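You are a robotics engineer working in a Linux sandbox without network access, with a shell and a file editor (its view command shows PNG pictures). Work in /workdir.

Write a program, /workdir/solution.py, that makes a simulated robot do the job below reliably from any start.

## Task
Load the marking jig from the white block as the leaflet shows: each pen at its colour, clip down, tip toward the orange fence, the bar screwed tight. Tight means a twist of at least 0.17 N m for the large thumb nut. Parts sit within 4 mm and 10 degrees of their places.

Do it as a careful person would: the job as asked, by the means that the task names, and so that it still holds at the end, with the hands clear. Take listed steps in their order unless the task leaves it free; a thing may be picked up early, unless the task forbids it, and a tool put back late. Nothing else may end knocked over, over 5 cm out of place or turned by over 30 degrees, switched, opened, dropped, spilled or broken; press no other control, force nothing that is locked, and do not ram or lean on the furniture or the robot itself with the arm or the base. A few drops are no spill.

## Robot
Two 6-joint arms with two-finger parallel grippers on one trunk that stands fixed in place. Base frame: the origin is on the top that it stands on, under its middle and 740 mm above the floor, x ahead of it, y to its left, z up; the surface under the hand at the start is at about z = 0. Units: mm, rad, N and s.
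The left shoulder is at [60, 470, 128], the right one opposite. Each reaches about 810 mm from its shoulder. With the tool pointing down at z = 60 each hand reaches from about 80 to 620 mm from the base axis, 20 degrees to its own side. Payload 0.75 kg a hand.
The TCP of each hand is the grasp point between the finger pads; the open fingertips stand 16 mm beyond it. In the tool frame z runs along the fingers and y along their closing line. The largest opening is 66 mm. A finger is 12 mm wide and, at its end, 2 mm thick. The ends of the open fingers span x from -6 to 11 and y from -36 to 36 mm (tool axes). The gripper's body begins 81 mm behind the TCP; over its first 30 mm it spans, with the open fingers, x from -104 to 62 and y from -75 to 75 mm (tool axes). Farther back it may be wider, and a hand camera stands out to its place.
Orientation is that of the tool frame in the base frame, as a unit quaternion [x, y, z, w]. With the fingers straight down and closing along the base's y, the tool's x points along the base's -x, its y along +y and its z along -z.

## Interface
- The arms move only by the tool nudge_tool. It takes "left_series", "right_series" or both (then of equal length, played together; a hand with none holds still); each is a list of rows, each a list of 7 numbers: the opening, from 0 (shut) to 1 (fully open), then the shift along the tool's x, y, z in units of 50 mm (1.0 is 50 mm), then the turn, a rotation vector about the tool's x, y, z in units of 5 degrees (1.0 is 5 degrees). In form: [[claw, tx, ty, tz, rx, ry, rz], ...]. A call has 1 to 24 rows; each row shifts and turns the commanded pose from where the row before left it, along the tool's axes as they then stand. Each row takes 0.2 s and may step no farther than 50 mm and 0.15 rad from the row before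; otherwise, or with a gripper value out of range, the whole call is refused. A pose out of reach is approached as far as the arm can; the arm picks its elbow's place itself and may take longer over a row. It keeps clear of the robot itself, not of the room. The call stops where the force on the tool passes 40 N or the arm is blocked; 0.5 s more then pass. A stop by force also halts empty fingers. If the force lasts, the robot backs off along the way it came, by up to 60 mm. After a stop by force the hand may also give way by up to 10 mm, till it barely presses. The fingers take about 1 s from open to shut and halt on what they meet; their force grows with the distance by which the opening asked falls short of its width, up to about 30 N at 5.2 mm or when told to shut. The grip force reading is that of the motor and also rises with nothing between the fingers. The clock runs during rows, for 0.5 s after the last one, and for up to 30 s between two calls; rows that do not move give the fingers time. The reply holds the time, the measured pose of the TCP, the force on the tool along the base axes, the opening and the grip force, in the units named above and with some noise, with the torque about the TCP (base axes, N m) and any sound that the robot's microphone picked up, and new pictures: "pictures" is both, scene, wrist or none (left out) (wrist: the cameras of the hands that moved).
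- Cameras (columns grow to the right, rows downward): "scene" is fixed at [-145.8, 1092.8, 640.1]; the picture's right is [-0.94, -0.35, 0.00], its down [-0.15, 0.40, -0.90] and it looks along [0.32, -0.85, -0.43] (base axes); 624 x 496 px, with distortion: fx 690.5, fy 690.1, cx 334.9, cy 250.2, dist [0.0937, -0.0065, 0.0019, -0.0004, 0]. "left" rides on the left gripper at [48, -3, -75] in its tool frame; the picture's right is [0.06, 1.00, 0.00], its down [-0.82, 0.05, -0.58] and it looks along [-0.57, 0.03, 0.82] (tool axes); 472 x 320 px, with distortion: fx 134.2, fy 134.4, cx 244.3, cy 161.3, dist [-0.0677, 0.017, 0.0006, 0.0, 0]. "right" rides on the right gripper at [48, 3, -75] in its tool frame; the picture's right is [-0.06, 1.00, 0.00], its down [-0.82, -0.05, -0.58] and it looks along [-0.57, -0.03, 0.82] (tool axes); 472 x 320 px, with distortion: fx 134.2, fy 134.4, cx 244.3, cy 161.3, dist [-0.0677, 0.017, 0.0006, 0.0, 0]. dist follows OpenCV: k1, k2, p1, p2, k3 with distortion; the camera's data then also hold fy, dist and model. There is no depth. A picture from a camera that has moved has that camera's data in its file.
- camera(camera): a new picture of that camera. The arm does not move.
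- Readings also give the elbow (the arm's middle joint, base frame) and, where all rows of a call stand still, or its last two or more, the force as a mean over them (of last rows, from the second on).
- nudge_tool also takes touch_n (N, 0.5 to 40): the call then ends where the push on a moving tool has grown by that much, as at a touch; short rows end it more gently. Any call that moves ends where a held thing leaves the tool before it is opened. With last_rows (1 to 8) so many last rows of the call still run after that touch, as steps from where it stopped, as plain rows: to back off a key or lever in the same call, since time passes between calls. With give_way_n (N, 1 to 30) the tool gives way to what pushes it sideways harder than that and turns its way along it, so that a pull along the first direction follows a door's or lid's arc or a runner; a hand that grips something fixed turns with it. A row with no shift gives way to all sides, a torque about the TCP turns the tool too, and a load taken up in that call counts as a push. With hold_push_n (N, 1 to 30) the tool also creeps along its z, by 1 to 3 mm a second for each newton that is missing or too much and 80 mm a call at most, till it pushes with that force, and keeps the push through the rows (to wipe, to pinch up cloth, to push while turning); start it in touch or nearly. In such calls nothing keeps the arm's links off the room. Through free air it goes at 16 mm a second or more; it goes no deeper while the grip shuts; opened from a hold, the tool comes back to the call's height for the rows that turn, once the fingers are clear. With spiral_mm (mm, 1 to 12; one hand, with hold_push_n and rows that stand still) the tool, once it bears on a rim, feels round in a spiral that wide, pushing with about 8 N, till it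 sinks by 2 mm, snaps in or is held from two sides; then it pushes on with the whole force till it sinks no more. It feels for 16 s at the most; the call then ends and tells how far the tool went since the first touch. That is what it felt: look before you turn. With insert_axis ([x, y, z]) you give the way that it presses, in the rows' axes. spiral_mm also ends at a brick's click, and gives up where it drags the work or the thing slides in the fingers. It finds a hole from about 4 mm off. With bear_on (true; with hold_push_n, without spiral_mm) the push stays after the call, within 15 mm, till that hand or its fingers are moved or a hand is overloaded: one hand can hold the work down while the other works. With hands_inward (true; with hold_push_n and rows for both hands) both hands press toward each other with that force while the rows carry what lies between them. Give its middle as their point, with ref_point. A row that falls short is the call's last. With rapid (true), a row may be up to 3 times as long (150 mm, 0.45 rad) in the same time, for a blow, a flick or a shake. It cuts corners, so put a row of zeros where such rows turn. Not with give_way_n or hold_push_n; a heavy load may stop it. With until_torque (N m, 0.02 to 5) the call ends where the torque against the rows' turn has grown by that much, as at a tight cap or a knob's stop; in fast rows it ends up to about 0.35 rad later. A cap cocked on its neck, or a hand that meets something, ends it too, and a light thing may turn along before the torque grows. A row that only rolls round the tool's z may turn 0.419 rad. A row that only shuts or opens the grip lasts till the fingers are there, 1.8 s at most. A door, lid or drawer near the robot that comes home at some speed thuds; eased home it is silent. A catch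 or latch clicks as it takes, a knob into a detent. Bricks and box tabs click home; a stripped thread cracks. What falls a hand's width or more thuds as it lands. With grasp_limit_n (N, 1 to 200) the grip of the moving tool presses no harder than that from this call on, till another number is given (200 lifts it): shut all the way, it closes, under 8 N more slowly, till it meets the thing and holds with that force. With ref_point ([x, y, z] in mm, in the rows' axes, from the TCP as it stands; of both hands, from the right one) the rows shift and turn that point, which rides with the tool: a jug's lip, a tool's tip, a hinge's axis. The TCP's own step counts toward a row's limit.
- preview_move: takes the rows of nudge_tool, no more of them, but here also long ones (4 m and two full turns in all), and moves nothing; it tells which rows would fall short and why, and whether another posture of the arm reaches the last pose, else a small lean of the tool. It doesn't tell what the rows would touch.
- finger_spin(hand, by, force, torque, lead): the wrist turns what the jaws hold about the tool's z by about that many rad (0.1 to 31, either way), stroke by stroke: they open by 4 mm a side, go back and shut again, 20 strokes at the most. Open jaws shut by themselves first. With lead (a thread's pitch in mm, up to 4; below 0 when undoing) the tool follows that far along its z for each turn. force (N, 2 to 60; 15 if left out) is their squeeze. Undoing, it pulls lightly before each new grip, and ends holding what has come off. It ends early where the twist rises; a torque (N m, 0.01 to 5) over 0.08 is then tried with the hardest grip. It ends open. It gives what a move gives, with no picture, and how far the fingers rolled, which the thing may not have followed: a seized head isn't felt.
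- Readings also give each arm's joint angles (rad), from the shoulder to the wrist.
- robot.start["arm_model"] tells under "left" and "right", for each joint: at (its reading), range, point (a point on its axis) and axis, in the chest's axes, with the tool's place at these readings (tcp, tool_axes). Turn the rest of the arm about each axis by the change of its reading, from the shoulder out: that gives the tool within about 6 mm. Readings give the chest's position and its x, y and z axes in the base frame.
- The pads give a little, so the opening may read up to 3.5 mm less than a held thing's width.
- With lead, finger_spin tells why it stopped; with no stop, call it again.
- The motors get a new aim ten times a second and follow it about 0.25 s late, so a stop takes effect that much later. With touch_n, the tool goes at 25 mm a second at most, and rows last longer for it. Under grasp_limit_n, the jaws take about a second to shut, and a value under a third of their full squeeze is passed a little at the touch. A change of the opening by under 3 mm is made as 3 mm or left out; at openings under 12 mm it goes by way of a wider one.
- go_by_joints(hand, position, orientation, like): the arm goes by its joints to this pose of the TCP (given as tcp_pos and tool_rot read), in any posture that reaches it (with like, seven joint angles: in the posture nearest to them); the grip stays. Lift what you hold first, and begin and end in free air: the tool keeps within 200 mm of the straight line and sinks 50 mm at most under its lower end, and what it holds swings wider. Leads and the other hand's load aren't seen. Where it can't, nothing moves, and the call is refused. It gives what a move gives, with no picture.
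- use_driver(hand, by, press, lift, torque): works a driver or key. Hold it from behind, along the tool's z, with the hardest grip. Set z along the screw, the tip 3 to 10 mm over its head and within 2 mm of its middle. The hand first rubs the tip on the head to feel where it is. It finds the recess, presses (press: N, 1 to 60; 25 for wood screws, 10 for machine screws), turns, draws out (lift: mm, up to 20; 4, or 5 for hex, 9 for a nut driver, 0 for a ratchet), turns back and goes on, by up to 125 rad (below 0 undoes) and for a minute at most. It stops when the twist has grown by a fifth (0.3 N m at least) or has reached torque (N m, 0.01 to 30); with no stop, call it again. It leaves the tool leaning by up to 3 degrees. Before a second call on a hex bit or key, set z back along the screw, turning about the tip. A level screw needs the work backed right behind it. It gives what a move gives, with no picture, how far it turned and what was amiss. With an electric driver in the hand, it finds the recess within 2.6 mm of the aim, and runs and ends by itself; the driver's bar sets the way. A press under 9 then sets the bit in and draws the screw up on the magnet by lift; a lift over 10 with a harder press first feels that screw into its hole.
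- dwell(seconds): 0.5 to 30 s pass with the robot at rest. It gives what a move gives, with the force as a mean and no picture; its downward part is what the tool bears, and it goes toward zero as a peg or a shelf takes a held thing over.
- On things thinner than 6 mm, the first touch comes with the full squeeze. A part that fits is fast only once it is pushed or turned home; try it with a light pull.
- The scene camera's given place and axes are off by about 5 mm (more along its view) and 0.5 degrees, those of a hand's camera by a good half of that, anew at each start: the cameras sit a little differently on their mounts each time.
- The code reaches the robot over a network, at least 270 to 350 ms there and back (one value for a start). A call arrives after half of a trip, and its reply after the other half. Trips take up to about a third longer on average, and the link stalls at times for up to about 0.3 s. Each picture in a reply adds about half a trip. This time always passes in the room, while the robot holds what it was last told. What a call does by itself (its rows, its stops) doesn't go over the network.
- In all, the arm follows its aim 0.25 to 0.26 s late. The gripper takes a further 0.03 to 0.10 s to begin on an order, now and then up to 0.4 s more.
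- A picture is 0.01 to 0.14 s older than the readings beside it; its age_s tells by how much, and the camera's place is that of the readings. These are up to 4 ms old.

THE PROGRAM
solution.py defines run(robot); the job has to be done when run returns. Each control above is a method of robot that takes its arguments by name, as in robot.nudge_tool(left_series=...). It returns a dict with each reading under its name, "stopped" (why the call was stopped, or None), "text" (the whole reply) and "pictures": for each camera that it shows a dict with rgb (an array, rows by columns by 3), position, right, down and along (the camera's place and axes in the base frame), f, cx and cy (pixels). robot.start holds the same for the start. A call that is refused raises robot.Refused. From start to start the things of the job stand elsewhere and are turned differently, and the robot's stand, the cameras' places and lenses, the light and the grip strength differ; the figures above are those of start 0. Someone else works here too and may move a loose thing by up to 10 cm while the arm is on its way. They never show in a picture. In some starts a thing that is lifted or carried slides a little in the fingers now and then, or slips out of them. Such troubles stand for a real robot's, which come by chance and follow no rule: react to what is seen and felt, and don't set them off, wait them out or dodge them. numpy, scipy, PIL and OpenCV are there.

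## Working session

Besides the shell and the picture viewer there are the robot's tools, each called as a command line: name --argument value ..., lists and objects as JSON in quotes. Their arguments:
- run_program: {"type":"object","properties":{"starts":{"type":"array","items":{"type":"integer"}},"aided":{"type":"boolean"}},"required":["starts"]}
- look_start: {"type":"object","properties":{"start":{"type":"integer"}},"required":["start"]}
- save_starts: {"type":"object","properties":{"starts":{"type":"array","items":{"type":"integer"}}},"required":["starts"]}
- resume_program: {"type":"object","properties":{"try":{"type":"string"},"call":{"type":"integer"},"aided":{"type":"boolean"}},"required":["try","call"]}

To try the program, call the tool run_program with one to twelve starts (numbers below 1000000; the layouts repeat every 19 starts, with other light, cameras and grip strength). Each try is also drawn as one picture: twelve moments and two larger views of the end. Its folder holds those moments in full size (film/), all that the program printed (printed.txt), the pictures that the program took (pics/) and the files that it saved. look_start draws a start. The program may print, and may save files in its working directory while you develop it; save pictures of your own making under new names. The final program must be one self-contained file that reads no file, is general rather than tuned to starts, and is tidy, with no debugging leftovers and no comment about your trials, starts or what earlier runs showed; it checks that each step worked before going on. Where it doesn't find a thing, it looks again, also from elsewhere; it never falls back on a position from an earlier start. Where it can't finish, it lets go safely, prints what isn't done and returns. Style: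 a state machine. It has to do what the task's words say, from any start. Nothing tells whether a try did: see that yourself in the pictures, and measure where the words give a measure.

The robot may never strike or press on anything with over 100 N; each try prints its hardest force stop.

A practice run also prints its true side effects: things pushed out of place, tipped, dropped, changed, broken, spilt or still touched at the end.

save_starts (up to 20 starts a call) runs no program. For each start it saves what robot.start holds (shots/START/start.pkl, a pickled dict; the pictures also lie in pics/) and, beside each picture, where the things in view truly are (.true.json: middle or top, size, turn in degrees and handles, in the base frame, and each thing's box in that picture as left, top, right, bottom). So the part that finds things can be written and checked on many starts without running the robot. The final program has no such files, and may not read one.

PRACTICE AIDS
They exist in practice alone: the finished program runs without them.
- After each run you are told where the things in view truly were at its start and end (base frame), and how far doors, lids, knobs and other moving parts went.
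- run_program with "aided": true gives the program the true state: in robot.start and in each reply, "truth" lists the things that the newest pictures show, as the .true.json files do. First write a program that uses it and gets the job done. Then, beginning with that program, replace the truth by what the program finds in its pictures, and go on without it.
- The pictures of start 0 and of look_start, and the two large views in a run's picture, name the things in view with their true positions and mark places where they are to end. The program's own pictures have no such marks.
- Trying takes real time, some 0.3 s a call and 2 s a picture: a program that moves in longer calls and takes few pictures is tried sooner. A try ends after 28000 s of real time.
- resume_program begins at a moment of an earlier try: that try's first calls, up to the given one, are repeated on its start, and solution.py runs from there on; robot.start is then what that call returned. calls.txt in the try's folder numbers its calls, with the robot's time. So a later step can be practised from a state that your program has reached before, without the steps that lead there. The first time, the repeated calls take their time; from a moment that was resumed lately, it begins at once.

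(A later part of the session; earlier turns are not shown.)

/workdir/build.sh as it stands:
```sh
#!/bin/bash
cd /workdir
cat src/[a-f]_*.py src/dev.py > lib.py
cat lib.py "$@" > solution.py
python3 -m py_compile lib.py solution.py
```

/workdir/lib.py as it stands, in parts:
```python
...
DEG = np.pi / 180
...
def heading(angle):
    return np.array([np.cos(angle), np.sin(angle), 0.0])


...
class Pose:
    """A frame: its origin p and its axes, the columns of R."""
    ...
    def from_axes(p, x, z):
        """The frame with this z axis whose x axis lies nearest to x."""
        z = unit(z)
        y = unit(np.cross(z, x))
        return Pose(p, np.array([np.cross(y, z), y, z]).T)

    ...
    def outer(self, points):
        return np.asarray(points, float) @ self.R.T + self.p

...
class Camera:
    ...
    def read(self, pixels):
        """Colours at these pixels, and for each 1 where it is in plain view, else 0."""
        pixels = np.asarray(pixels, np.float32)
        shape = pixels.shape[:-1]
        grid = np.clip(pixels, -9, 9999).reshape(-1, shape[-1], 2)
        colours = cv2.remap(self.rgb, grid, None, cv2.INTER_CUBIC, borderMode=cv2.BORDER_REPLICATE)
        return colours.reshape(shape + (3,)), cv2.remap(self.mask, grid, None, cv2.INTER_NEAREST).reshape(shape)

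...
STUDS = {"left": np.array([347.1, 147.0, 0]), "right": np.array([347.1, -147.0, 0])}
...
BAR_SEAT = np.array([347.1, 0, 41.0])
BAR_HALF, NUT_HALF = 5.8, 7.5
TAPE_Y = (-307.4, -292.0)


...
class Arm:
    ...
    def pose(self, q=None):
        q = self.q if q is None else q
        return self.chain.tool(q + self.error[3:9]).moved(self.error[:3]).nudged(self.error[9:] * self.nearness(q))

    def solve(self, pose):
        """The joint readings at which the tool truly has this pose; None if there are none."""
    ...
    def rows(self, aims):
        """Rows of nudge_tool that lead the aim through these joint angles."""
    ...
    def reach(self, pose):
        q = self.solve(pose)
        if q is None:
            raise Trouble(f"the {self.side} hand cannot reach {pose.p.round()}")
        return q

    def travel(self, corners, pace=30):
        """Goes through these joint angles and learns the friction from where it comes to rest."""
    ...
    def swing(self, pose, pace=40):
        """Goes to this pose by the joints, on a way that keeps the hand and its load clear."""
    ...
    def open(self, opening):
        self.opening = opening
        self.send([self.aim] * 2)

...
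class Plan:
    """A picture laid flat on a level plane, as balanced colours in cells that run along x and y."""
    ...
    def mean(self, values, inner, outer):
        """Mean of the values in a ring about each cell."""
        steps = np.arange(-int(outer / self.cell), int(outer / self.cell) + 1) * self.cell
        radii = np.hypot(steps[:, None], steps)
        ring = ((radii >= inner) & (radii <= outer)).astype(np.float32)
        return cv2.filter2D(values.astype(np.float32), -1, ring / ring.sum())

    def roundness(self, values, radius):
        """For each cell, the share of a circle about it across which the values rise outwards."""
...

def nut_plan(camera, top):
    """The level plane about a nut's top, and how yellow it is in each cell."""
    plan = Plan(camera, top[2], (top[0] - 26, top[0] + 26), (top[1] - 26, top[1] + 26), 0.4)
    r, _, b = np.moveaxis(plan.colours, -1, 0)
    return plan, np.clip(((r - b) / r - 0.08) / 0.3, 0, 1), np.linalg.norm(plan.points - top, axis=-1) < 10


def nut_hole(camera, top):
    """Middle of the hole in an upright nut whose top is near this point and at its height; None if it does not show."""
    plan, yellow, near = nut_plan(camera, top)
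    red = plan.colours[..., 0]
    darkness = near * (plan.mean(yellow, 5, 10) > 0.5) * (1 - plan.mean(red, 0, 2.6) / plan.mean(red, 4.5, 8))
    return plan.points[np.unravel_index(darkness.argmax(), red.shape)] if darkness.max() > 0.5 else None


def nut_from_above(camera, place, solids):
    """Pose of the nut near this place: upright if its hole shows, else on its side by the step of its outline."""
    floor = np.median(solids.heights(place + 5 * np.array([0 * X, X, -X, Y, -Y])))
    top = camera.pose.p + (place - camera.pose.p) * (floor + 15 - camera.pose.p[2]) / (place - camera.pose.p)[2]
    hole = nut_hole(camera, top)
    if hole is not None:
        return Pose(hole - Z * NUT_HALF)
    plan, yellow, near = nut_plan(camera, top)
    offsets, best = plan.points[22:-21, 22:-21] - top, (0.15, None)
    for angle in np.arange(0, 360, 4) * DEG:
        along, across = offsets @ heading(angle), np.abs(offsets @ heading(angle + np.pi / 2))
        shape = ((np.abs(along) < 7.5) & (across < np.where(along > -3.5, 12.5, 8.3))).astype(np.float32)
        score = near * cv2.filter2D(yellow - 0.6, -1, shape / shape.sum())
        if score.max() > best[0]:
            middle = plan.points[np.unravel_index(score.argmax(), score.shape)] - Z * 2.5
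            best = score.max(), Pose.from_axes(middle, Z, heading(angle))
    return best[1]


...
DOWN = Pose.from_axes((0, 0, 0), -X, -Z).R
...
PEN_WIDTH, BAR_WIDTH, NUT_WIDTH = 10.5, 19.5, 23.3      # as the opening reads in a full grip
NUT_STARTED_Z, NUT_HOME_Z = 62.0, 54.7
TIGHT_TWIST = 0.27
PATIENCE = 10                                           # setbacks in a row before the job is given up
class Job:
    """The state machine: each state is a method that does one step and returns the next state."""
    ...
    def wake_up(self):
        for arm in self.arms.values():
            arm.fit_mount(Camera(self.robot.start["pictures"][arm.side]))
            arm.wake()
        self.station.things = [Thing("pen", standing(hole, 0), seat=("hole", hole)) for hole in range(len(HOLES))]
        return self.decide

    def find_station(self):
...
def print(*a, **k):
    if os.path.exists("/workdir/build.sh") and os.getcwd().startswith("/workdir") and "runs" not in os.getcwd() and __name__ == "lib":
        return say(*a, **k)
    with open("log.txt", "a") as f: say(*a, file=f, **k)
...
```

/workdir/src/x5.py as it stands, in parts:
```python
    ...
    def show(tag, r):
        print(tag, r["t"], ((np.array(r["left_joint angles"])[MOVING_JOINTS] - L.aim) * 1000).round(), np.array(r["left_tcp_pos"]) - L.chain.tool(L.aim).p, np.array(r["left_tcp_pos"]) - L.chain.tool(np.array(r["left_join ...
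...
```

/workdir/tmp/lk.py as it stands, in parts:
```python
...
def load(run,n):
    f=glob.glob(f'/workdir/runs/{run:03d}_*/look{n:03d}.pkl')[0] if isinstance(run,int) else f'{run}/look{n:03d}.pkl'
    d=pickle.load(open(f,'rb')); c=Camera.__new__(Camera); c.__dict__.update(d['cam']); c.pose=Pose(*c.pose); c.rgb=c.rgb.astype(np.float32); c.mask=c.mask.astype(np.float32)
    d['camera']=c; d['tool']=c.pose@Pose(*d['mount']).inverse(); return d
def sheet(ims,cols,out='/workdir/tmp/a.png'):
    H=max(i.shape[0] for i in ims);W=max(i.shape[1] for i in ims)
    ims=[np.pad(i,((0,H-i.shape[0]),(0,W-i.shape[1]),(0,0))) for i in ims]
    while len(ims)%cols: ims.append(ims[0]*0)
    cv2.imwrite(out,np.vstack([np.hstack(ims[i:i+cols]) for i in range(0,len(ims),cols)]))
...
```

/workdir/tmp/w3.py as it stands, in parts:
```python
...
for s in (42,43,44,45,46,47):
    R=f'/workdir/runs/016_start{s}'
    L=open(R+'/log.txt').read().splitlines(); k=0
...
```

```bash
cd /workdir; grep -c SOUND runs/016_*/log.txt; awk '/set_nut t 1306.8/{f=1} f' runs/016_start42/log.txt | cut -c1-150 | head -30; grep -h "bar height\|bar seat\|watch" runs/016_*/log.txt | cut -c1-120; grep -h "stroke.*False 0\." runs/016_*/log.txt| cut -c1-120; python3 -c "
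import json;d=json.load(open('start0/pics/000_scene.true.json')) if __import__('os').path.exists('start0/pics/000_scene.true.json') else None
print(str(d)[:1500])"; ls start0/pics shots/* | head -20
```

```text
runs/016_start42/log.txt:0
runs/016_start43/log.txt:0
runs/016_start44/log.txt:0
runs/016_start45/log.txt:0
runs/016_start46/log.txt:0
runs/016_start47/log.txt:0
== set_nut t 1306.8 calls 573 cpu 145 
look 129 left t=1310 n=293 good=0.83 tool [ 0.3  0.2 -0.3] [-0.2  0.1 -0. ] HELD nut [-0.71  0.11 -0.18] tilt 1 yaw -135.0
   hole in hand [0.4 0.  0. ]
      settle [-1.2 -2.3  0.5] -> [0.8 1.7 0. ] [0.  0.1 0.4]
      settle [0.8 1.7 0. ] -> [-0.1 -0.6 -0.3] [-0.3  0.1  0.4]
look 130 left t=1319 n=276 good=0.88 tool [ 0.3 -0.2  0.2] [-0.  -0.1  0.1] HELD nut [-0.45  0.23 -2.56] tilt 5 yaw -135.0
   nut on [1.78 1.6  3.58]
look 131 left t=1321 n=288 good=0.85 tool [ 0.  -0.3 -0. ] [-0.1 -0.   0. ] HELD nut [-0.03  0.11 -2.46] tilt 6 yaw -136.0
   hole in hand [2.  0.4 0. ]
      settle [-0.5 -0.9  0.7] -> [-0.   3.5  0.3] [-0.2  0.2  0.3]
      settle [-0.   3.5  0.3] -> [-0.3 -0.4 -0.5] [-0.1 -0.  -0.2]
look 132 left t=1329 n=273 good=0.85 tool [ 0.   0.2 -0.1] [ 0.   0.1 -0.1] HELD nut [ 3.13 -0.76 -5.51] tilt 16 yaw -134.0
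   nut on [0.   0.92 0.38]
== screw_nut t 1334.8 calls 589 cpu 147 
look 133 left t=1339 n=272 good=0.85 tool [-0.4  0.1 -0.1] [-0.1  0.  -0.1] 
      settle [ 5.6 -2.6  5.9] -> [-1.6  0.9 -2.6] [ 0.3  0.6 -0.7]
      settle [-1.6  0.9 -2.6] -> [ 0.8  0.  -0.4] [-0.4 -0.1 -0.4]
   stroke 0 False True 0.888 61.11 [-0.52 -0.05 72.83] 23.8 [-0.08, -0.1, 0.07] []
      settle [3.9 0.3 2.2] -> [-1.7 -0.5 -2.6] [-0.1  0.4 -1.1]
      settle [-1.7 -0.5 -2.6] -> [0.8 2.2 0. ] [-0.2  0.3 -0.4]
      settle [0.8 2.2 0. ] -> [-0.6 -0.6 -0.6] [-0.   0.2 -0.3]
   stroke 1 False True 0.886 60.23 [ 0.01  0.27 72.51] 23.3 [-0.01, 0.04, 0.03] []
      settle [ 0.  -1.9 -1.3] -> [-1.5  2.2 -0.5] [ 0.1  0.4 -0.1]
      settle [-1.5  2.2 -0.5] -> [-0.9 -1.5 -0.3] [-0.2  0.  -0.5]
      settle [-0.9 -1.5 -0.3] -> [ 0.4  0.7 -0.9] [-0.1  0.1 -0.1]
   stroke 2 False True 0.889 59.34 [ 0.18 -0.39 72.11] 24.0 [0.07, 0.0, -0.01] []
      settle [ 2.9  1.8 -1.9] -> [-3.4  1.9 -1.1] [ 0.   0.7 -1.1]
      settle [-3.4  1.9 -1.1] -> [-0.5  1.7 -1.1] [-0.3  0.4 -0.5]
      settle [-0.5  1.7 -1.1] -> [ 0.8 -0.9 -0.9] [-0.7 -0.1 -0.3]
   stroke 3 False True 0.889 58.45 [-1.34  0.37 71.58] 23.5 [-0.05, 0.0, 0.06] []
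   watch right [-0.11  0.    0.04  0.21 -0.01 -0.05] 54 0.65 at [346.41  -1.51  66.73]
   watch left [-0.1   0.64 -0.    0.08 -0.01  0.07] 73 0.51 at [346.3   -0.88  66.72]
   bar height -0.6 [1.2, 3.0, 2.9]
   bar seat [0.1  0.29 2.38 0.43 0.01 0.06] 88 0.68
   bar seat [-0.26 -0.32  2.69  0.12 -0.05  0.31] 73 0.52
   watch right [-0.57  0.    0.26 -0.02 -0.01  0.49] 50 0.56 at [344.54  -1.17  66.2 ]
   watch left [ 0.17 -0.32  0.45  0.28  0.02 -0.03] 69 0.36 at [344.71  -1.49  66.65]
   bar height -2.7 [1.4, 2.1, 3.1]
   bar seat [-0.66 -0.04  1.3   0.35 -0.02 -0.06] 85 0.68
   bar seat [-0.66 -0.31  1.65  0.06 -0.05  0.2 ] 69 0.43
   watch right [ 0.06  0.   -0.44  0.86 -0.03 -0.16] 58 0.74 at [346.51  -0.65  68.97]
   watch left [-0.15 -1.31 -0.58 -0.31  0.    0.06] 66 0.42 at [346.37  -1.97  68.39]
   bar height 0.2 [2.6, 0.2, 8.7]
   bar seat [-0.45  0.01  0.65  0.49 -0.1   0.1 ] 87 0.67
   bar seat [-0.09  0.57  2.29  0.17  0.    0.41] 70 0.43
   watch right [-0.07  0.    0.05  0.16 -0.01 -0.28] 46 0.65 at [346.13  -2.04  68.21]
   watch left [-0.25  0.43 -0.11  0.16 -0.05  0.12] 69 0.52 at [345.88  -1.61  68.1 ]
   bar height -0.7 [0.2, 1.5, 2.0]
   bar seat [0.4  0.01 2.97 0.78 0.01 0.08] 87 0.74
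   bar seat [ 0.05 -0.62  2.47  0.39 -0.04  0.31] 74 0.57
   watch right [-0.08  0.   -0.45  1.14 -0.03 -0.17] 58 0.72 at [346.12  -1.71  68.64]
   watch left [-0.24  0.04 -0.35 -0.08 -0.    0.1 ] 67 0.52 at [345.88  -1.68  68.29]
   bar height 25.2 [1.4, -2.1, 25.2]
   watch right [ 0.27  0.    0.04 -0.67  0.03  0.49] 47 0.77 at [347.84  -0.71  70.4 ]
   watch left [-0.36  0.36 -0.35 -0.36  0.05  0.23] 64 0.55 at [347.47  -0.36  70.06]
   bar height 12.5 [-2.0, -6.5, 19.8]
   watch right [ 0.01  0.01  0.29 -1.29 -0.03 -0.75] 52 0.21 at [345.22   1.23  69.18]
   watch right [-0.02 -0.   -0.2   0.91 -0.01  0.02] 58 0.74 at [345.43  -1.06  67.16]
   watch left [-0.36  0.38  0.05  0.19 -0.1   0.15] 64 0.41 at [345.06  -0.68  67.21]
   bar height -0.8 [0.8, 1.6, 7.2]
   bar seat [ 0.04 -0.33  0.5   0.37 -0.11 -0.21] 84 0.69
   bar seat [-0.38 -0.18  1.51 -0.04 -0.02 -0.07] 68 0.53
   watch right [-0.06 -0.   -0.01  0.22 -0.   -0.23] 55 0.65 at [346.41  -0.68  67.24]
   watch left [-0.2  -0.19  0.06  0.15 -0.03  0.1 ] 64 0.41 at [346.2   -0.86  67.3 ]
   bar height -0.5 [0.8, 1.2, 7.1]
   bar seat [-0.27  0.19  1.23  0.39  0.05  0.19] 84 0.68
   bar seat [-0.24  0.34  2.19 -0.   -0.01  0.35] 66 0.41
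   stroke 6 False False 0.58 56.09 [-4.72 -0.98 67.72] 22.7 [0.25, -0.13, -0.16] []
   stroke 7 True False 0.132 55.96 [-1.45 -3.79 65.53] 23.1 [0.06, -0.14, -0.14] []
   stroke 6 False False 0.762 55.91 [ 1.78  1.37 68.29] 23.5 [0.1, 0.12, -0.05] []
   stroke 7 True False 0.135 55.77 [-5.81  3.43 65.82] 22.2 [0.08, 0.11, -0.3] []
   stroke 6 False False 0.508 56.16 [-0.14 -0.71 66.17] 23.4 [0.16, -0.15, -0.12] []
   stroke 7 True False 0.065 56.09 [-0.11 -1.28 67.17] 23.4 [0.16, -0.16, -0.03] []
   stroke 6 False False 0.406 56.26 [-0.03 -0.73 67.89] 23.8 [0.05, -0.14, -0.2] []
   stroke 7 True False 0.04 56.22 [ 0.04 -0.23 68.05] 23.0 [-0.18, 0.15, -0.15] []
   stroke 6 False False 0.444 56.23 [-0.85 -1.04 67.36] 23.2 [0.18, -0.1, -0.14] []
   stroke 7 True False 0.033 56.2 [ 0.25 -1.6  67.47] 23.2 [0.14, -0.09, -0.04] []
   stroke 6 False False 0.148 56.52 [-0.25 -0.04 68.19] 23.9 [-0.24, -0.1, -0.07] []
   stroke 7 True False 0.104 56.42 [-0.32  0.15 67.69] 23.2 [-0.19, -0.07, -0.07] []
   stroke 6 False False 0.438 56.22 [-0.24 -0.49 68.54] 23.1 [0.19, -0.1, -0.2] []
   stroke 7 True False 0.023 56.2 [-0.46  0.25 68.5 ] 23.5 [0.19, -0.18, -0.09] []
None
shots/0:
pics
start.pkl

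shots/1:
pics
start.pkl

shots/10:
pics
start.pkl

shots/11:
pics
start.pkl

shots/12:
pics
start.pkl
```

View /workdir/runs/016_start45/film.png

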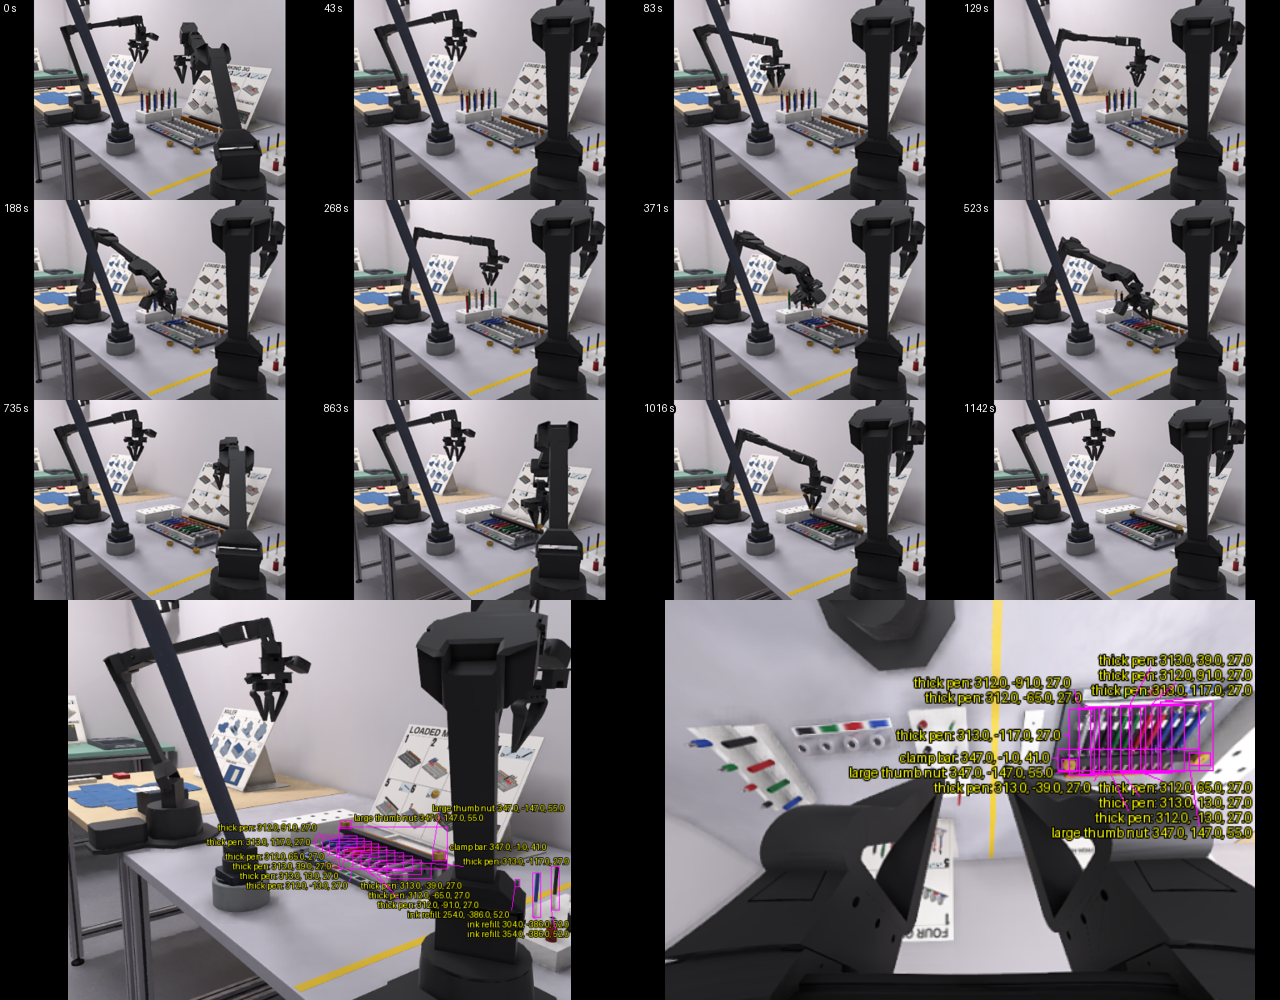

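```bash
cd /workdir/tmp; cat > w4.py <<'E'
from lk import *
ims=[]
for R,n in (('/workdir/runs/016_start45',7),('/workdir/runs/016_start47',106),('/workdir/runs/016_start42',100),('/workdir/runs/016_start46',98)):
    c=load(R,n)['camera']; print(c.pose.p)
    pl=Plan(c,0,(-40,600),(-660,-220),1.0)
    im=np.clip(pl.colours*200*pl.visible[...,None],0,255).astype(np.uint8)[::-1,::-1,::-1].copy()
    for x in range(0,600,100): cv2.line(im,(0,599-x),(439,599-x),(255,0,0),1); cv2.putText(im,str(x),(2,597-x),0,0.4,(0,0,255),1)
    for y in range(-600,-220,100): cv2.line(im,(-221-y,0),(-221-y,639),(255,0,0),1); cv2.putText(im,str(y),(-219-y,12),0,0.4,(0,0,255),1)
    ims.append(im)
sheet(ims,4)
E
python3 w4.py; cd ..; cat > src/x8.py <<'E'

def run(robot):
    job = Job(robot); job.wake_up(); job.find_station()
    arm = job.arms["right"]
    arm.swing(Pose((150,-330,200), DOWN))
    sh = arm.chain.shoulder + arm.error[:3]
    def pv(pose):
        q = arm.solve(pose)
        if q is None: return "none"
        r = robot.preview_move(right_series=arm.rows([q]))
        return r
    r = pv(Pose(sh*(1,1,0)+(5,132,19), DOWN)); print({k:v for k,v in r.items()})
    for dist in (100,120,140,160,180,200):
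        for front in (0,90,180,270):
            for tilt in (0,):
                a = 60*DEG
                p = Pose.from_axes(sh*(1,1,0)+dist*heading(a)+19*Z, heading(a+front*DEG+0.2), -Z)
                r = pv(p); print(dist, front, None if r=="none" else arm.solve(p).round(2), r if r=="none" else r["text"][:230].replace("\n"," "))
    try:
        arm.travel([arm.reach(Pose(sh*(1,1,0)+(5,132,60), DOWN))])
    except Trouble as t: print("T", t)
    print(arm.reply["text"][:700]); print(arm.reply.keys(), arm.q-arm.aim)
E
./build.sh src/x8.py
```

```text
[ 401.07 -171.66  337.81]
[  66.35 -338.43  177.49]
[ 238.65 -302.44  178.84]
[ 402.29 -279.61  177.1 ]
```

View /workdir/tmp/a.png

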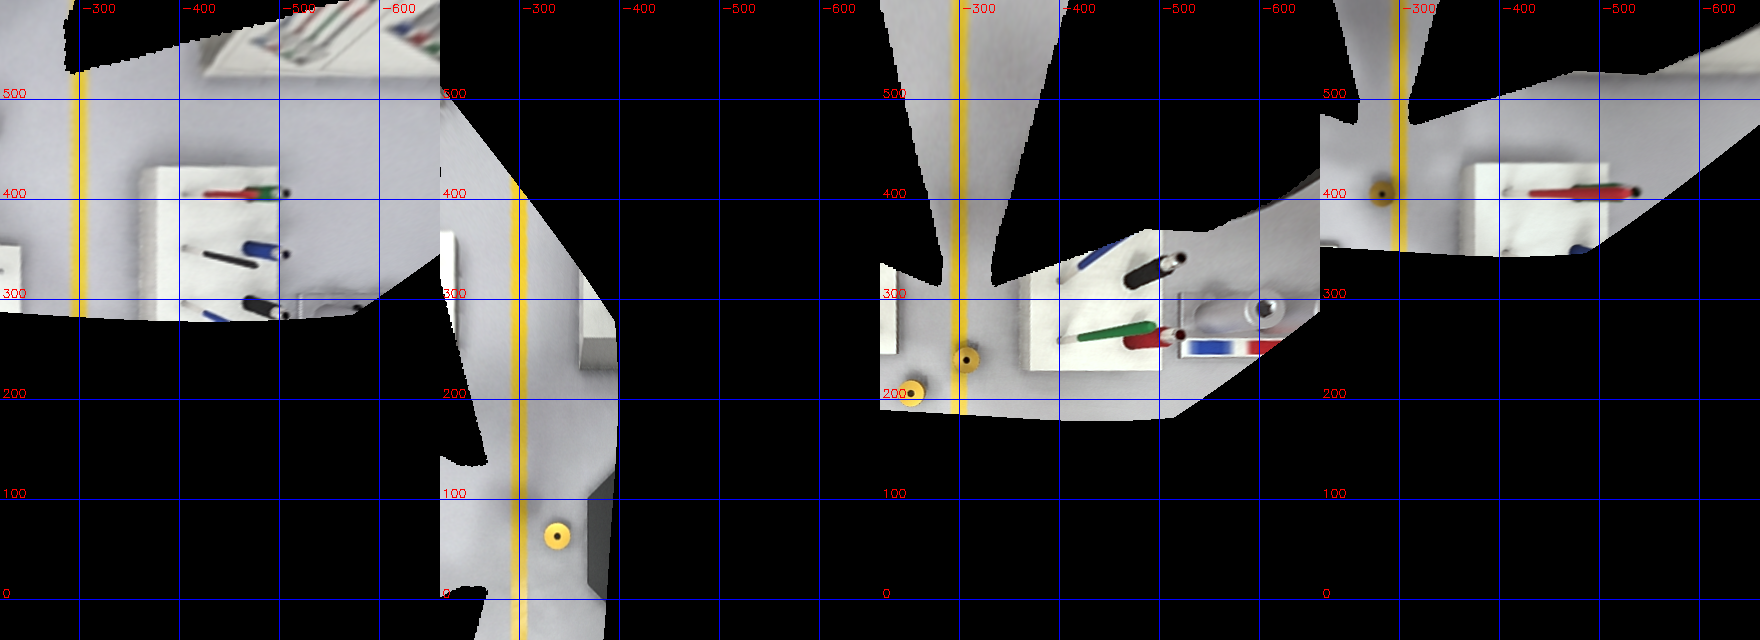

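run_program --starts '[47]' --aided true

```text
start 47: the program ran to its end; ended at 38 s after 33 calls; force stops 0; side effects: none; picture: runs/017_start47/film.png
truly, at the start (base frame, mm): thick pen middle [301.0, 231.0, 76.0], turned 8.0 degrees; thick pen middle [259.0, 280.0, 76.0], turned -14.0 degrees; thick pen middle [385.0, 230.0, 76.0], turned 20.0 degrees; thick pen middle [385.0, 279.0, 76.0], turned 0.0 degrees; thick pen middle [259.0, 231.0, 76.0], turned -6.0 degrees; thick pen middle [301.0, 279.0, 76.0], turned 12.0 degrees; thick pen middle [427.0, 232.0, 76.0], turned -18.0 degrees; thick pen middle [343.0, 231.0, 76.0], turned 5.0 degrees; thick pen middle [427.0, 278.0, 76.0], turned 16.0 degrees; thick pen middle [343.0, 279.0, 76.0], turned -9.0 degrees; clamp bar middle [460.0, 0.0, 22.0], turned -90.0 degrees; large thumb nut middle [120.0, -136.0, 8.0], turned 171.0 degrees; large thumb nut middle [135.0, -292.0, 8.0], turned -152.0 degrees; pen grip middle [405.0, -445.0, 33.0], turned -70.0 degrees; ink refill middle [404.0, -386.0, 52.0], turned -90.0 degrees; pen grip middle [355.0, -445.0, 33.0], turned -90.0 degrees
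truly, at the end (base frame, mm): thick pen middle [301.0, 231.0, 76.0], turned 8.0 degrees; thick pen middle [259.0, 280.0, 76.0], turned -14.0 degrees; thick pen middle [385.0, 230.0, 76.0], turned 20.0 degrees; thick pen middle [385.0, 279.0, 76.0], turned 0.0 degrees; thick pen middle [259.0, 231.0, 76.0], turned -6.0 degrees; thick pen middle [301.0, 279.0, 76.0], turned 12.0 degrees; thick pen middle [427.0, 232.0, 76.0], turned -18.0 degrees; thick pen middle [343.0, 231.0, 76.0], turned 5.0 degrees; thick pen middle [427.0, 278.0, 76.0], turned 16.0 degrees; thick pen middle [343.0, 279.0, 76.0], turned -9.0 degrees; clamp bar middle [460.0, 0.0, 22.0], turned -90.0 degrees; large thumb nut middle [120.0, -136.0, 8.0], turned 171.0 degrees; large thumb nut middle [135.0, -292.0, 8.0], turned -152.0 degrees; ink refill middle [254.0, -386.0, 52.0], turned -90.0 degrees; pen grip middle [255.0, -445.0, 33.0], turned -80.0 degrees; ink refill middle [304.0, -386.0, 52.0], turned -90.0 degrees
```

```bash
cd /workdir; cut -c1-330 runs/017_start47/log.txt | sed -n 3,50p
```

```text
{'stopped': None, 'text': "right hand would fall short: row 1 (row 1: the arm would meet the robot's body; short by 78.0 mm and 0.017 rad; no clear posture reaches the last pose from here)", 'right hand would fall short': "row 1 (row 1: the arm would meet the robot's body; short by 78.0 mm and 0.017 rad; no clear posture reaches
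100 0 [ 0.98 -0.67  2.89  0.03  0.93  2.94] right hand would fall short: row 1 (row 1: the arm would meet the robot's body; short by 88.0 mm and 0.873 rad; no clear posture reaches the last pose from here)
100 90 [ 0.98 -0.67  2.89  0.03  0.93  1.37] right hand would fall short: row 1 (row 1: the arm would meet the robot's body; short by 89.0 mm and 0.157 rad; no clear posture reaches the last pose from here)
100 180 [ 0.98 -0.67  2.89  0.03  0.93 -0.2 ] right hand would fall short: row 1 (row 1: the arm would meet the robot's body; short by 91.0 mm and 0.559 rad; no clear posture reaches the last pose from here)
100 270 [ 0.98 -0.67  2.89  0.03  0.93 -1.77] right hand would fall short: row 1 (row 1: the arm would meet the robot's body; short by 79.0 mm and 1.134 rad; no clear posture reaches the last pose from here)
120 0 [ 0.98 -0.56  2.84  0.03  0.87  2.94] right hand would fall short: row 1 (row 1: the arm would meet the robot's body; short by 63.0 mm and 0.628 rad; no clear posture reaches the last pose from here; it does with the tool turned by [-0.244, 0.105, 0.0] rad about the b
120 90 [ 0.98 -0.56  2.84  0.03  0.87  1.37] right hand would fall short: row 1 (row 1: the arm would meet the robot's body; short by 86.0 mm and 0.157 rad; no clear posture reaches the last pose from here)
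120 180 [ 0.98 -0.56  2.84  0.03  0.87 -0.2 ] right hand would fall short: row 1 (row 1: the arm would meet the robot's body; short by 70.0 mm and 0.436 rad; no clear posture reaches the last pose from here; it does with the tool turned by [-0.244, 0.105, 0.0] rad about the b
120 270 [ 0.98 -0.56  2.84  0.03  0.87 -1.77] right hand would fall short: row 1 (row 1: the arm would meet the robot's body; short by 65.0 mm and 0.977 rad; no clear posture reaches the last pose from here)
140 0 [ 0.98 -0.46  2.78  0.03  0.83  2.94] right hand would fall short: row 1 (row 1: the arm would meet the robot's body; short by 13.0 mm and 0.14 rad; no clear posture reaches the last pose from here; it does with the tool turned by [-0.244, -0.105, 0.0] rad about the b
140 90 [ 0.98 -0.46  2.78  0.03  0.83  1.37] right hand would fall short: row 1 (row 1: the arm would meet the robot's body; short by 73.0 mm and 0.14 rad; no clear posture reaches the last pose from here)
140 180 [ 0.98 -0.46  2.78  0.03  0.83 -0.2 ] every row is in reach
140 270 [ 0.98 -0.46  2.78  0.03  0.83 -1.77] right hand would fall short: row 1 (row 1: the arm would meet the robot's body; short by 54.0 mm and 0.82 rad; no clear posture reaches the last pose from here)
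160 0 [ 0.98 -0.37  2.72  0.03  0.81  2.94] every row is in reach
160 90 [ 0.98 -0.37  2.72  0.03  0.81  1.37] right hand would fall short: row 1 (row 1: the arm would meet the robot's body; short by 47.0 mm and 0.087 rad; no clear posture reaches the last pose from here; it does with the tool turned by [-0.244, 0.105, 0.0] rad about the b
160 180 [ 0.98 -0.37  2.72  0.03  0.81 -0.2 ] every row is in reach
160 270 [ 0.98 -0.37  2.72  0.03  0.81 -1.77] right hand would fall short: row 1 (row 1: the arm would meet the robot's body; short by 40.0 mm and 0.628 rad; no clear posture reaches the last pose from here; it does with the tool turned by [-0.244, 0.105, 0.0] rad about the b
180 0 [ 0.98 -0.3   2.66  0.03  0.79  2.94] every row is in reach
180 90 [ 0.98 -0.3   2.66  0.03  0.79  1.37] every row is in reach
180 180 [ 0.98 -0.3   2.66  0.03  0.79 -0.2 ] every row is in reach
180 270 [ 0.98 -0.3   2.66  0.03  0.79 -1.77] every row is in reach
200 0 [ 0.98 -0.23  2.6   0.03  0.78  2.94] every row is in reach
200 90 [ 0.98 -0.23  2.6   0.03  0.78  1.37] every row is in reach
200 180 [ 0.98 -0.23  2.6   0.03  0.78 -0.2 ] every row is in reach
200 270 [ 0.98 -0.23  2.6   0.03  0.78 -1.77] every row is in reach
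t: 37.9
left_tcp_pos: [341.2, 149.3, 307.5]
left_tool_rot: [0.001, 1.0, 0.001, -0.004]
left_ft_force: [-0.7, 0.3, -0.3]
left_torque: [0.01, 0.02, 0.01]
left_gripper_width: 65.9
left_grasp_force: 0.0
left_joint angles: [0.85, 0.314, 0.0, 0.873, 0.005, 1.96, 0.848]
left_elbow: [159.0, 358.0, 395.1]
right_tcp_pos: [84.4, -327.1, 92.5]
right_tool_rot: [0.038, 0.999, -0.002, -0.018]
right_ft_force: [1.8, 4.4, 1.2]
right_torque: [-0.17, 0.05, 0.02]
right_gripper_width: 65.9
right_grasp_force: 0.1
right_joint angles: [1.354, -0.639, 0.0, 2.594, 0.037, 1.199, 1.417]
right_elbow: [32.0, -597.9, 404.0]
right hand out of reach, approached as far as the arm can: row 6 (row 6: the arm would meet the robo
dict_keys(['stopped', 'text', 't', 'left_tcp_pos', 'left_tool_rot', 'left_ft_force', 'left_torque', 'left_gripper_width', 'left_grasp_force', 'left_joint angles', 'left_elbow', 'right_tcp_pos', 'right_tool_rot', 'right_ft_force', 'right_torque', 'right_gripper_width', 'right_grasp_force', 'right_joint angles', 'right_elbow', 'ri
```

```bash
cd /workdir; ./build.sh; cd tmp; cat > w5.py <<'E'
from lk import *
ims=[]; 
for s in (42,43,44,45,47):
    R=f'/workdir/runs/016_start{s}'
    L=open(R+'/log.txt').read().splitlines(); on=False
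    for a in L:
        if a.startswith('=='): on='screw_nut' in a
        if on and a.startswith('look'):
            n=int(a.split()[1]); d=load(R,n); c=d['camera']; st=STUDS[d['side']]
            t=min([t for t in d['truth'] if 'nut' in t['name']],key=lambda t:np.linalg.norm(t['centre']-st-55*Z))
            z=t['centre'][2]+7.5
            pl=Plan(c,z,(st[0]-20,st[0]+20),(st[1]-20,st[1]+20),0.25)
            im=np.clip(pl.colours*200,0,255).astype(np.uint8)[...,::-1].copy(); cv2.putText(im,f'{s} {n} z{t["centre"][2]:.0f}',(2,12),0,0.45,(0,0,255),1)
            cv2.circle(im,(80,80),49,(0,255,0),1); ims.append(im)
sheet(ims,8)
E
python3 w5.py
```

```text
(no output)
```

View /workdir/tmp/a.png

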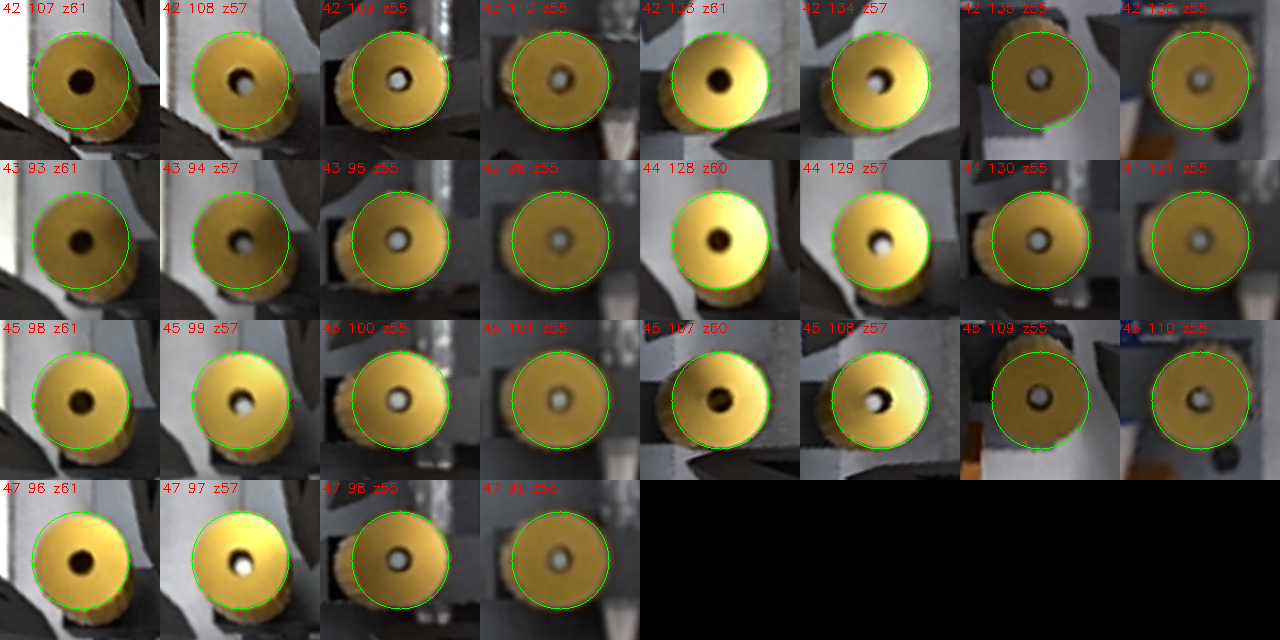

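```bash
cd /workdir; python3 - <<'E'
p='src/d_sight.py'; s=open(p).read()
a=s.index("def nut_plan"); b=s.index("def nut_from_above")
s=s[:a]+'''def nut_plan(camera, top):
    """The level plane about a nut's top, how yellow it is in each cell, and the cells near its middle."""
    plan = Plan(camera, top[2], (top[0] - 27, top[0] + 27), (top[1] - 27, top[1] + 27), 0.3)
    r, _, b = np.moveaxis(plan.colours, -1, 0)
    return plan, np.clip(((r - b) / r - 0.08) / 0.3, 0, 1), np.linalg.norm(plan.points - top, axis=-1) < 10


def nut_hole(camera, top):
    """Middle of the hole in a nut whose top is near this point and at its height; None if it does not show."""
    plan, yellow, near = nut_plan(camera, top)
    chroma = plan.colours[..., 0] - plan.colours[..., 2]
    sure = near & (plan.mean(yellow, 5, 10) > 0.7) & (plan.roundness(chroma, 3.1) > 0.55)
    depth = sure * (1 - plan.mean(chroma, 0, 3.1) / np.maximum(plan.mean(chroma, 4, 6), 0.05))
    print("   hole", (near*(plan.mean(yellow, 5, 10) > 0.7)*plan.roundness(chroma, 3.1)).max().round(2), depth.max().round(2))
    return plan.points[depth > 0.9 * depth.max()].mean(0) if depth.max() > 0.2 else None


def nut_on_stud(camera, stud):
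    """Height of the middle of the nut on this stud, from where a slanted view shows its hole; None if there is none."""
    hole = nut_hole(camera, stud + Z * (NUT_HALF + (NUT_STARTED_Z + NUT_HOME_Z) / 2))
    if hole is None:
        return None
    sight = (hole - camera.pose.p) / np.linalg.norm((hole - camera.pose.p)[:2])
    top = hole + sight * ((stud - hole)[:2] @ sight[:2])
    return top[2] - NUT_HALF if np.linalg.norm((top - stud)[:2]) < 1.8 else None


'''+s[b:]
s=s.replace("offsets, best = plan.points[22:-21, 22:-21] - top","offsets, best = plan.points[35:-34, 35:-34] - top")
open(p,'w').write(s)
p='src/f_job.py'; s=open(p).read()
s=s.replace("NUT_STARTED_Z, NUT_HOME_Z = 62.0, 54.7\n","")
open(p,'w').write(s)
p='src/b_station.py'; s=open(p).read()
s=s.replace("BAR_HALF, NUT_HALF = 5.8, 7.5\n","BAR_HALF, NUT_HALF = 5.8, 7.5\nNUT_STARTED_Z, NUT_HOME_Z = 60.8, 54.8\n")
open(p,'w').write(s)
E
./build.sh; cd tmp; cat > w6.py <<'E'
from lk import *
import lib
out=[]; lib.print=lambda *a,**k: out.append(a[1:])
for s in (42,43,44,45,46,47):
    R=f'/workdir/runs/016_start{s}'
    L=open(R+'/log.txt').read().splitlines(); on=False; l1='';l2=''
    for a,b in zip(L,L[1:]):
        if a.startswith('=='): on='screw_nut' in a
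        if not a.startswith('look'): continue
        n=int(a.split()[1])
        if on:
            d=load(R,n); c=d['camera']; st=STUDS[d['side']]
            t=min([t for t in d['truth'] if 'nut' in t['name']],key=lambda t:np.linalg.norm(t['centre']-st-55*Z))
            z=nut_on_stud(c,st); l1+=f" | {t['centre'][2]:.0f}: {z and round(z,1)} ({out[-1][0]:.2f} {out[-1][1]:.2f})"
        elif b.startswith('   hole in hand') or b.startswith('   nut shift') or 'no longer' in b or 'nut plan' in b:
            d=load(R,n); c=d['camera']
            if d['held']: top=d['tool'].outer(d['held'][1]-NUT_HALF*Z)
            else: top=min([t[1] for t in d['things'] if t[0]=='nut'],key=lambda p:np.linalg.norm(p-d['tool'].p))+NUT_HALF*Z
            h=nut_hole(c,top); l2+=f" ({out[-1][0]:.2f} {out[-1][1]:.2f})"+('X' if h is None else '')
    print(s,l1); print(s,l2)
E
python3 w6.py; sed -n 1,40p p10.py
```

```text
42  | 61: 60.2 (0.99 0.77) | 57: 56.1 (0.99 0.77) | 55: 54.5 (0.98 0.74) | 55: 54.8 (0.96 0.62) | 61: 60.4 (0.99 0.69) | 57: 56.1 (0.99 0.76) | 55: 53.5 (0.97 0.73) | 55: 54.7 (0.97 0.61)
42  (0.99 0.68) (0.86 0.32) (0.99 0.73) (0.92 0.40) (0.93 0.39) (0.99 0.67) (0.89 0.34) (0.98 0.73) (0.92 0.42) (0.86 0.34) (0.99 0.73) (0.91 0.40) (0.89 0.37) (0.94 0.45)
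43  | 61: 60.1 (0.97 0.64) | 57: 55.8 (0.98 0.74) | 55: 54.1 (0.99 0.74) | 55: 54.7 (0.96 0.62)
43  (0.21 0.00)X (0.98 0.51) (0.84 0.31) (0.98 0.53) (0.89 0.37) (0.85 0.31) (0.97 0.59) (0.90 0.39) (0.86 0.33) (0.97 0.58) (0.89 0.37) (0.98 0.62) (0.90 0.37) (0.85 0.32) (0.98 0.63) (0.90 0.36) (0.98 0.60) (0.90 0.38) (0.97 0.61) (0.89 0.35) (0.98 0.63) (0.90 0.37) (0.85 0.32)
44  | 60: 60.1 (0.99 0.56) | 57: 55.9 (0.99 0.72) | 55: 54.2 (0.99 0.75) | 55: 54.9 (0.97 0.63)
44  (0.96 0.61) (0.88 0.37) (0.81 0.28) (0.96 0.62) (0.91 0.40) (0.77 0.25) (0.97 0.61) (0.93 0.39) (0.81 0.29) (0.98 0.62) (0.92 0.38) (0.83 0.30) (0.98 0.63) (0.93 0.40) (0.79 0.27) (0.97 0.61) (0.93 0.39) (0.81 0.28) (0.98 0.60) (0.93 0.41) (0.78 0.27) (0.98 0.62) (0.92 0.40) (0.85 0.33) (0.97 0.59) (0.89 0.36) (0.97 0.58) (0.87 0.35) (0.97 0.60) (0.89 0.36) (0.97 0.61) (0.87 0.35) (0.98 0.61) (0.88 0.36) (0.98 0.61) (0.87 0.34) (0.97 0.59) (0.87 0.35)
45  | 61: 59.9 (0.99 0.67) | 57: 55.5 (0.99 0.74) | 55: 54.1 (0.99 0.72) | 55: 54.3 (0.98 0.62) | 60: 59.7 (0.98 0.68) | 57: 55.8 (0.98 0.80) | 55: 53.8 (0.97 0.71) | 55: 54.8 (0.97 0.69)
45  (0.98 0.66) (0.95 0.43) (0.87 0.33) (0.98 0.65) (0.95 0.44) (0.89 0.36) (0.98 0.67) (0.94 0.47) (0.93 0.45)
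46 
46  (0.94 0.51) (0.91 0.41) (0.95 0.45) (0.89 0.34) (0.94 0.49) (0.89 0.37) (0.84 0.31) (0.96 0.48) (0.91 0.41) (0.96 0.46) (0.91 0.35) (0.95 0.47) (0.90 0.36) (0.96 0.47) (0.91 0.35) (0.95 0.46) (0.89 0.34) (0.96 0.47) (0.91 0.35) (0.95 0.47) (0.90 0.35)
47  | 61: 60.0 (1.00 0.73) | 57: 55.8 (1.00 0.78) | 55: 54.1 (0.99 0.76) | 55: 54.2 (0.98 0.65)
47  (0.99 0.69) (0.02 0.00)X (0.99 0.68) (0.95 0.44) (0.88 0.33) (0.99 0.66) (0.94 0.50) (0.97 0.49) (0.94 0.39)
import sys; sys.path.insert(0,'/workdir/tmp')
from ds import *
ims=[]
slots=[0,1,2,3,4,5,6,9,8,7]
for s,off in ((14,(0,0,0)),(2,(0,100,0))):
    for i in (0,4,6,7,9):
        slot=slots[i]
        d=load(f'/workdir/runs/012_start{s}',53+6*i+3); c=d['camera']
        ts=[t for t in d['truth'] if t['name']=='thick pen']
        t=min(ts,key=lambda t:np.linalg.norm(np.array(t['centre'])-off-lying(slot).p)); T=np.array(t['centre'])-off
        k=6
        xs=np.arange(76,-76,-1/k); ys=np.arange(12,-12,-1/k)
        P=np.stack(np.meshgrid(xs,ys,[0.0],indexing='ij'),-1)[:,:,0]+T
        col,vis=c.read(c.project(P)); im=np.clip(col*1.2,0,255).astype(np.uint8)[...,::-1].copy()
        for x in range(-70,71,10):
            cv2.putText(im,str(x),(0,int((76-x)*k)+4),0,0.35,(0,255,255),1)
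            for y in (-5.7,5.7): cv2.circle(im,(int((12-y)*k),int((76-x)*k)),1,(0,255,255),-1)
        ims.append(im); print(T,t['tilt'],t.get('size'),c.pose.p-T)
sheet(ims,10)
```

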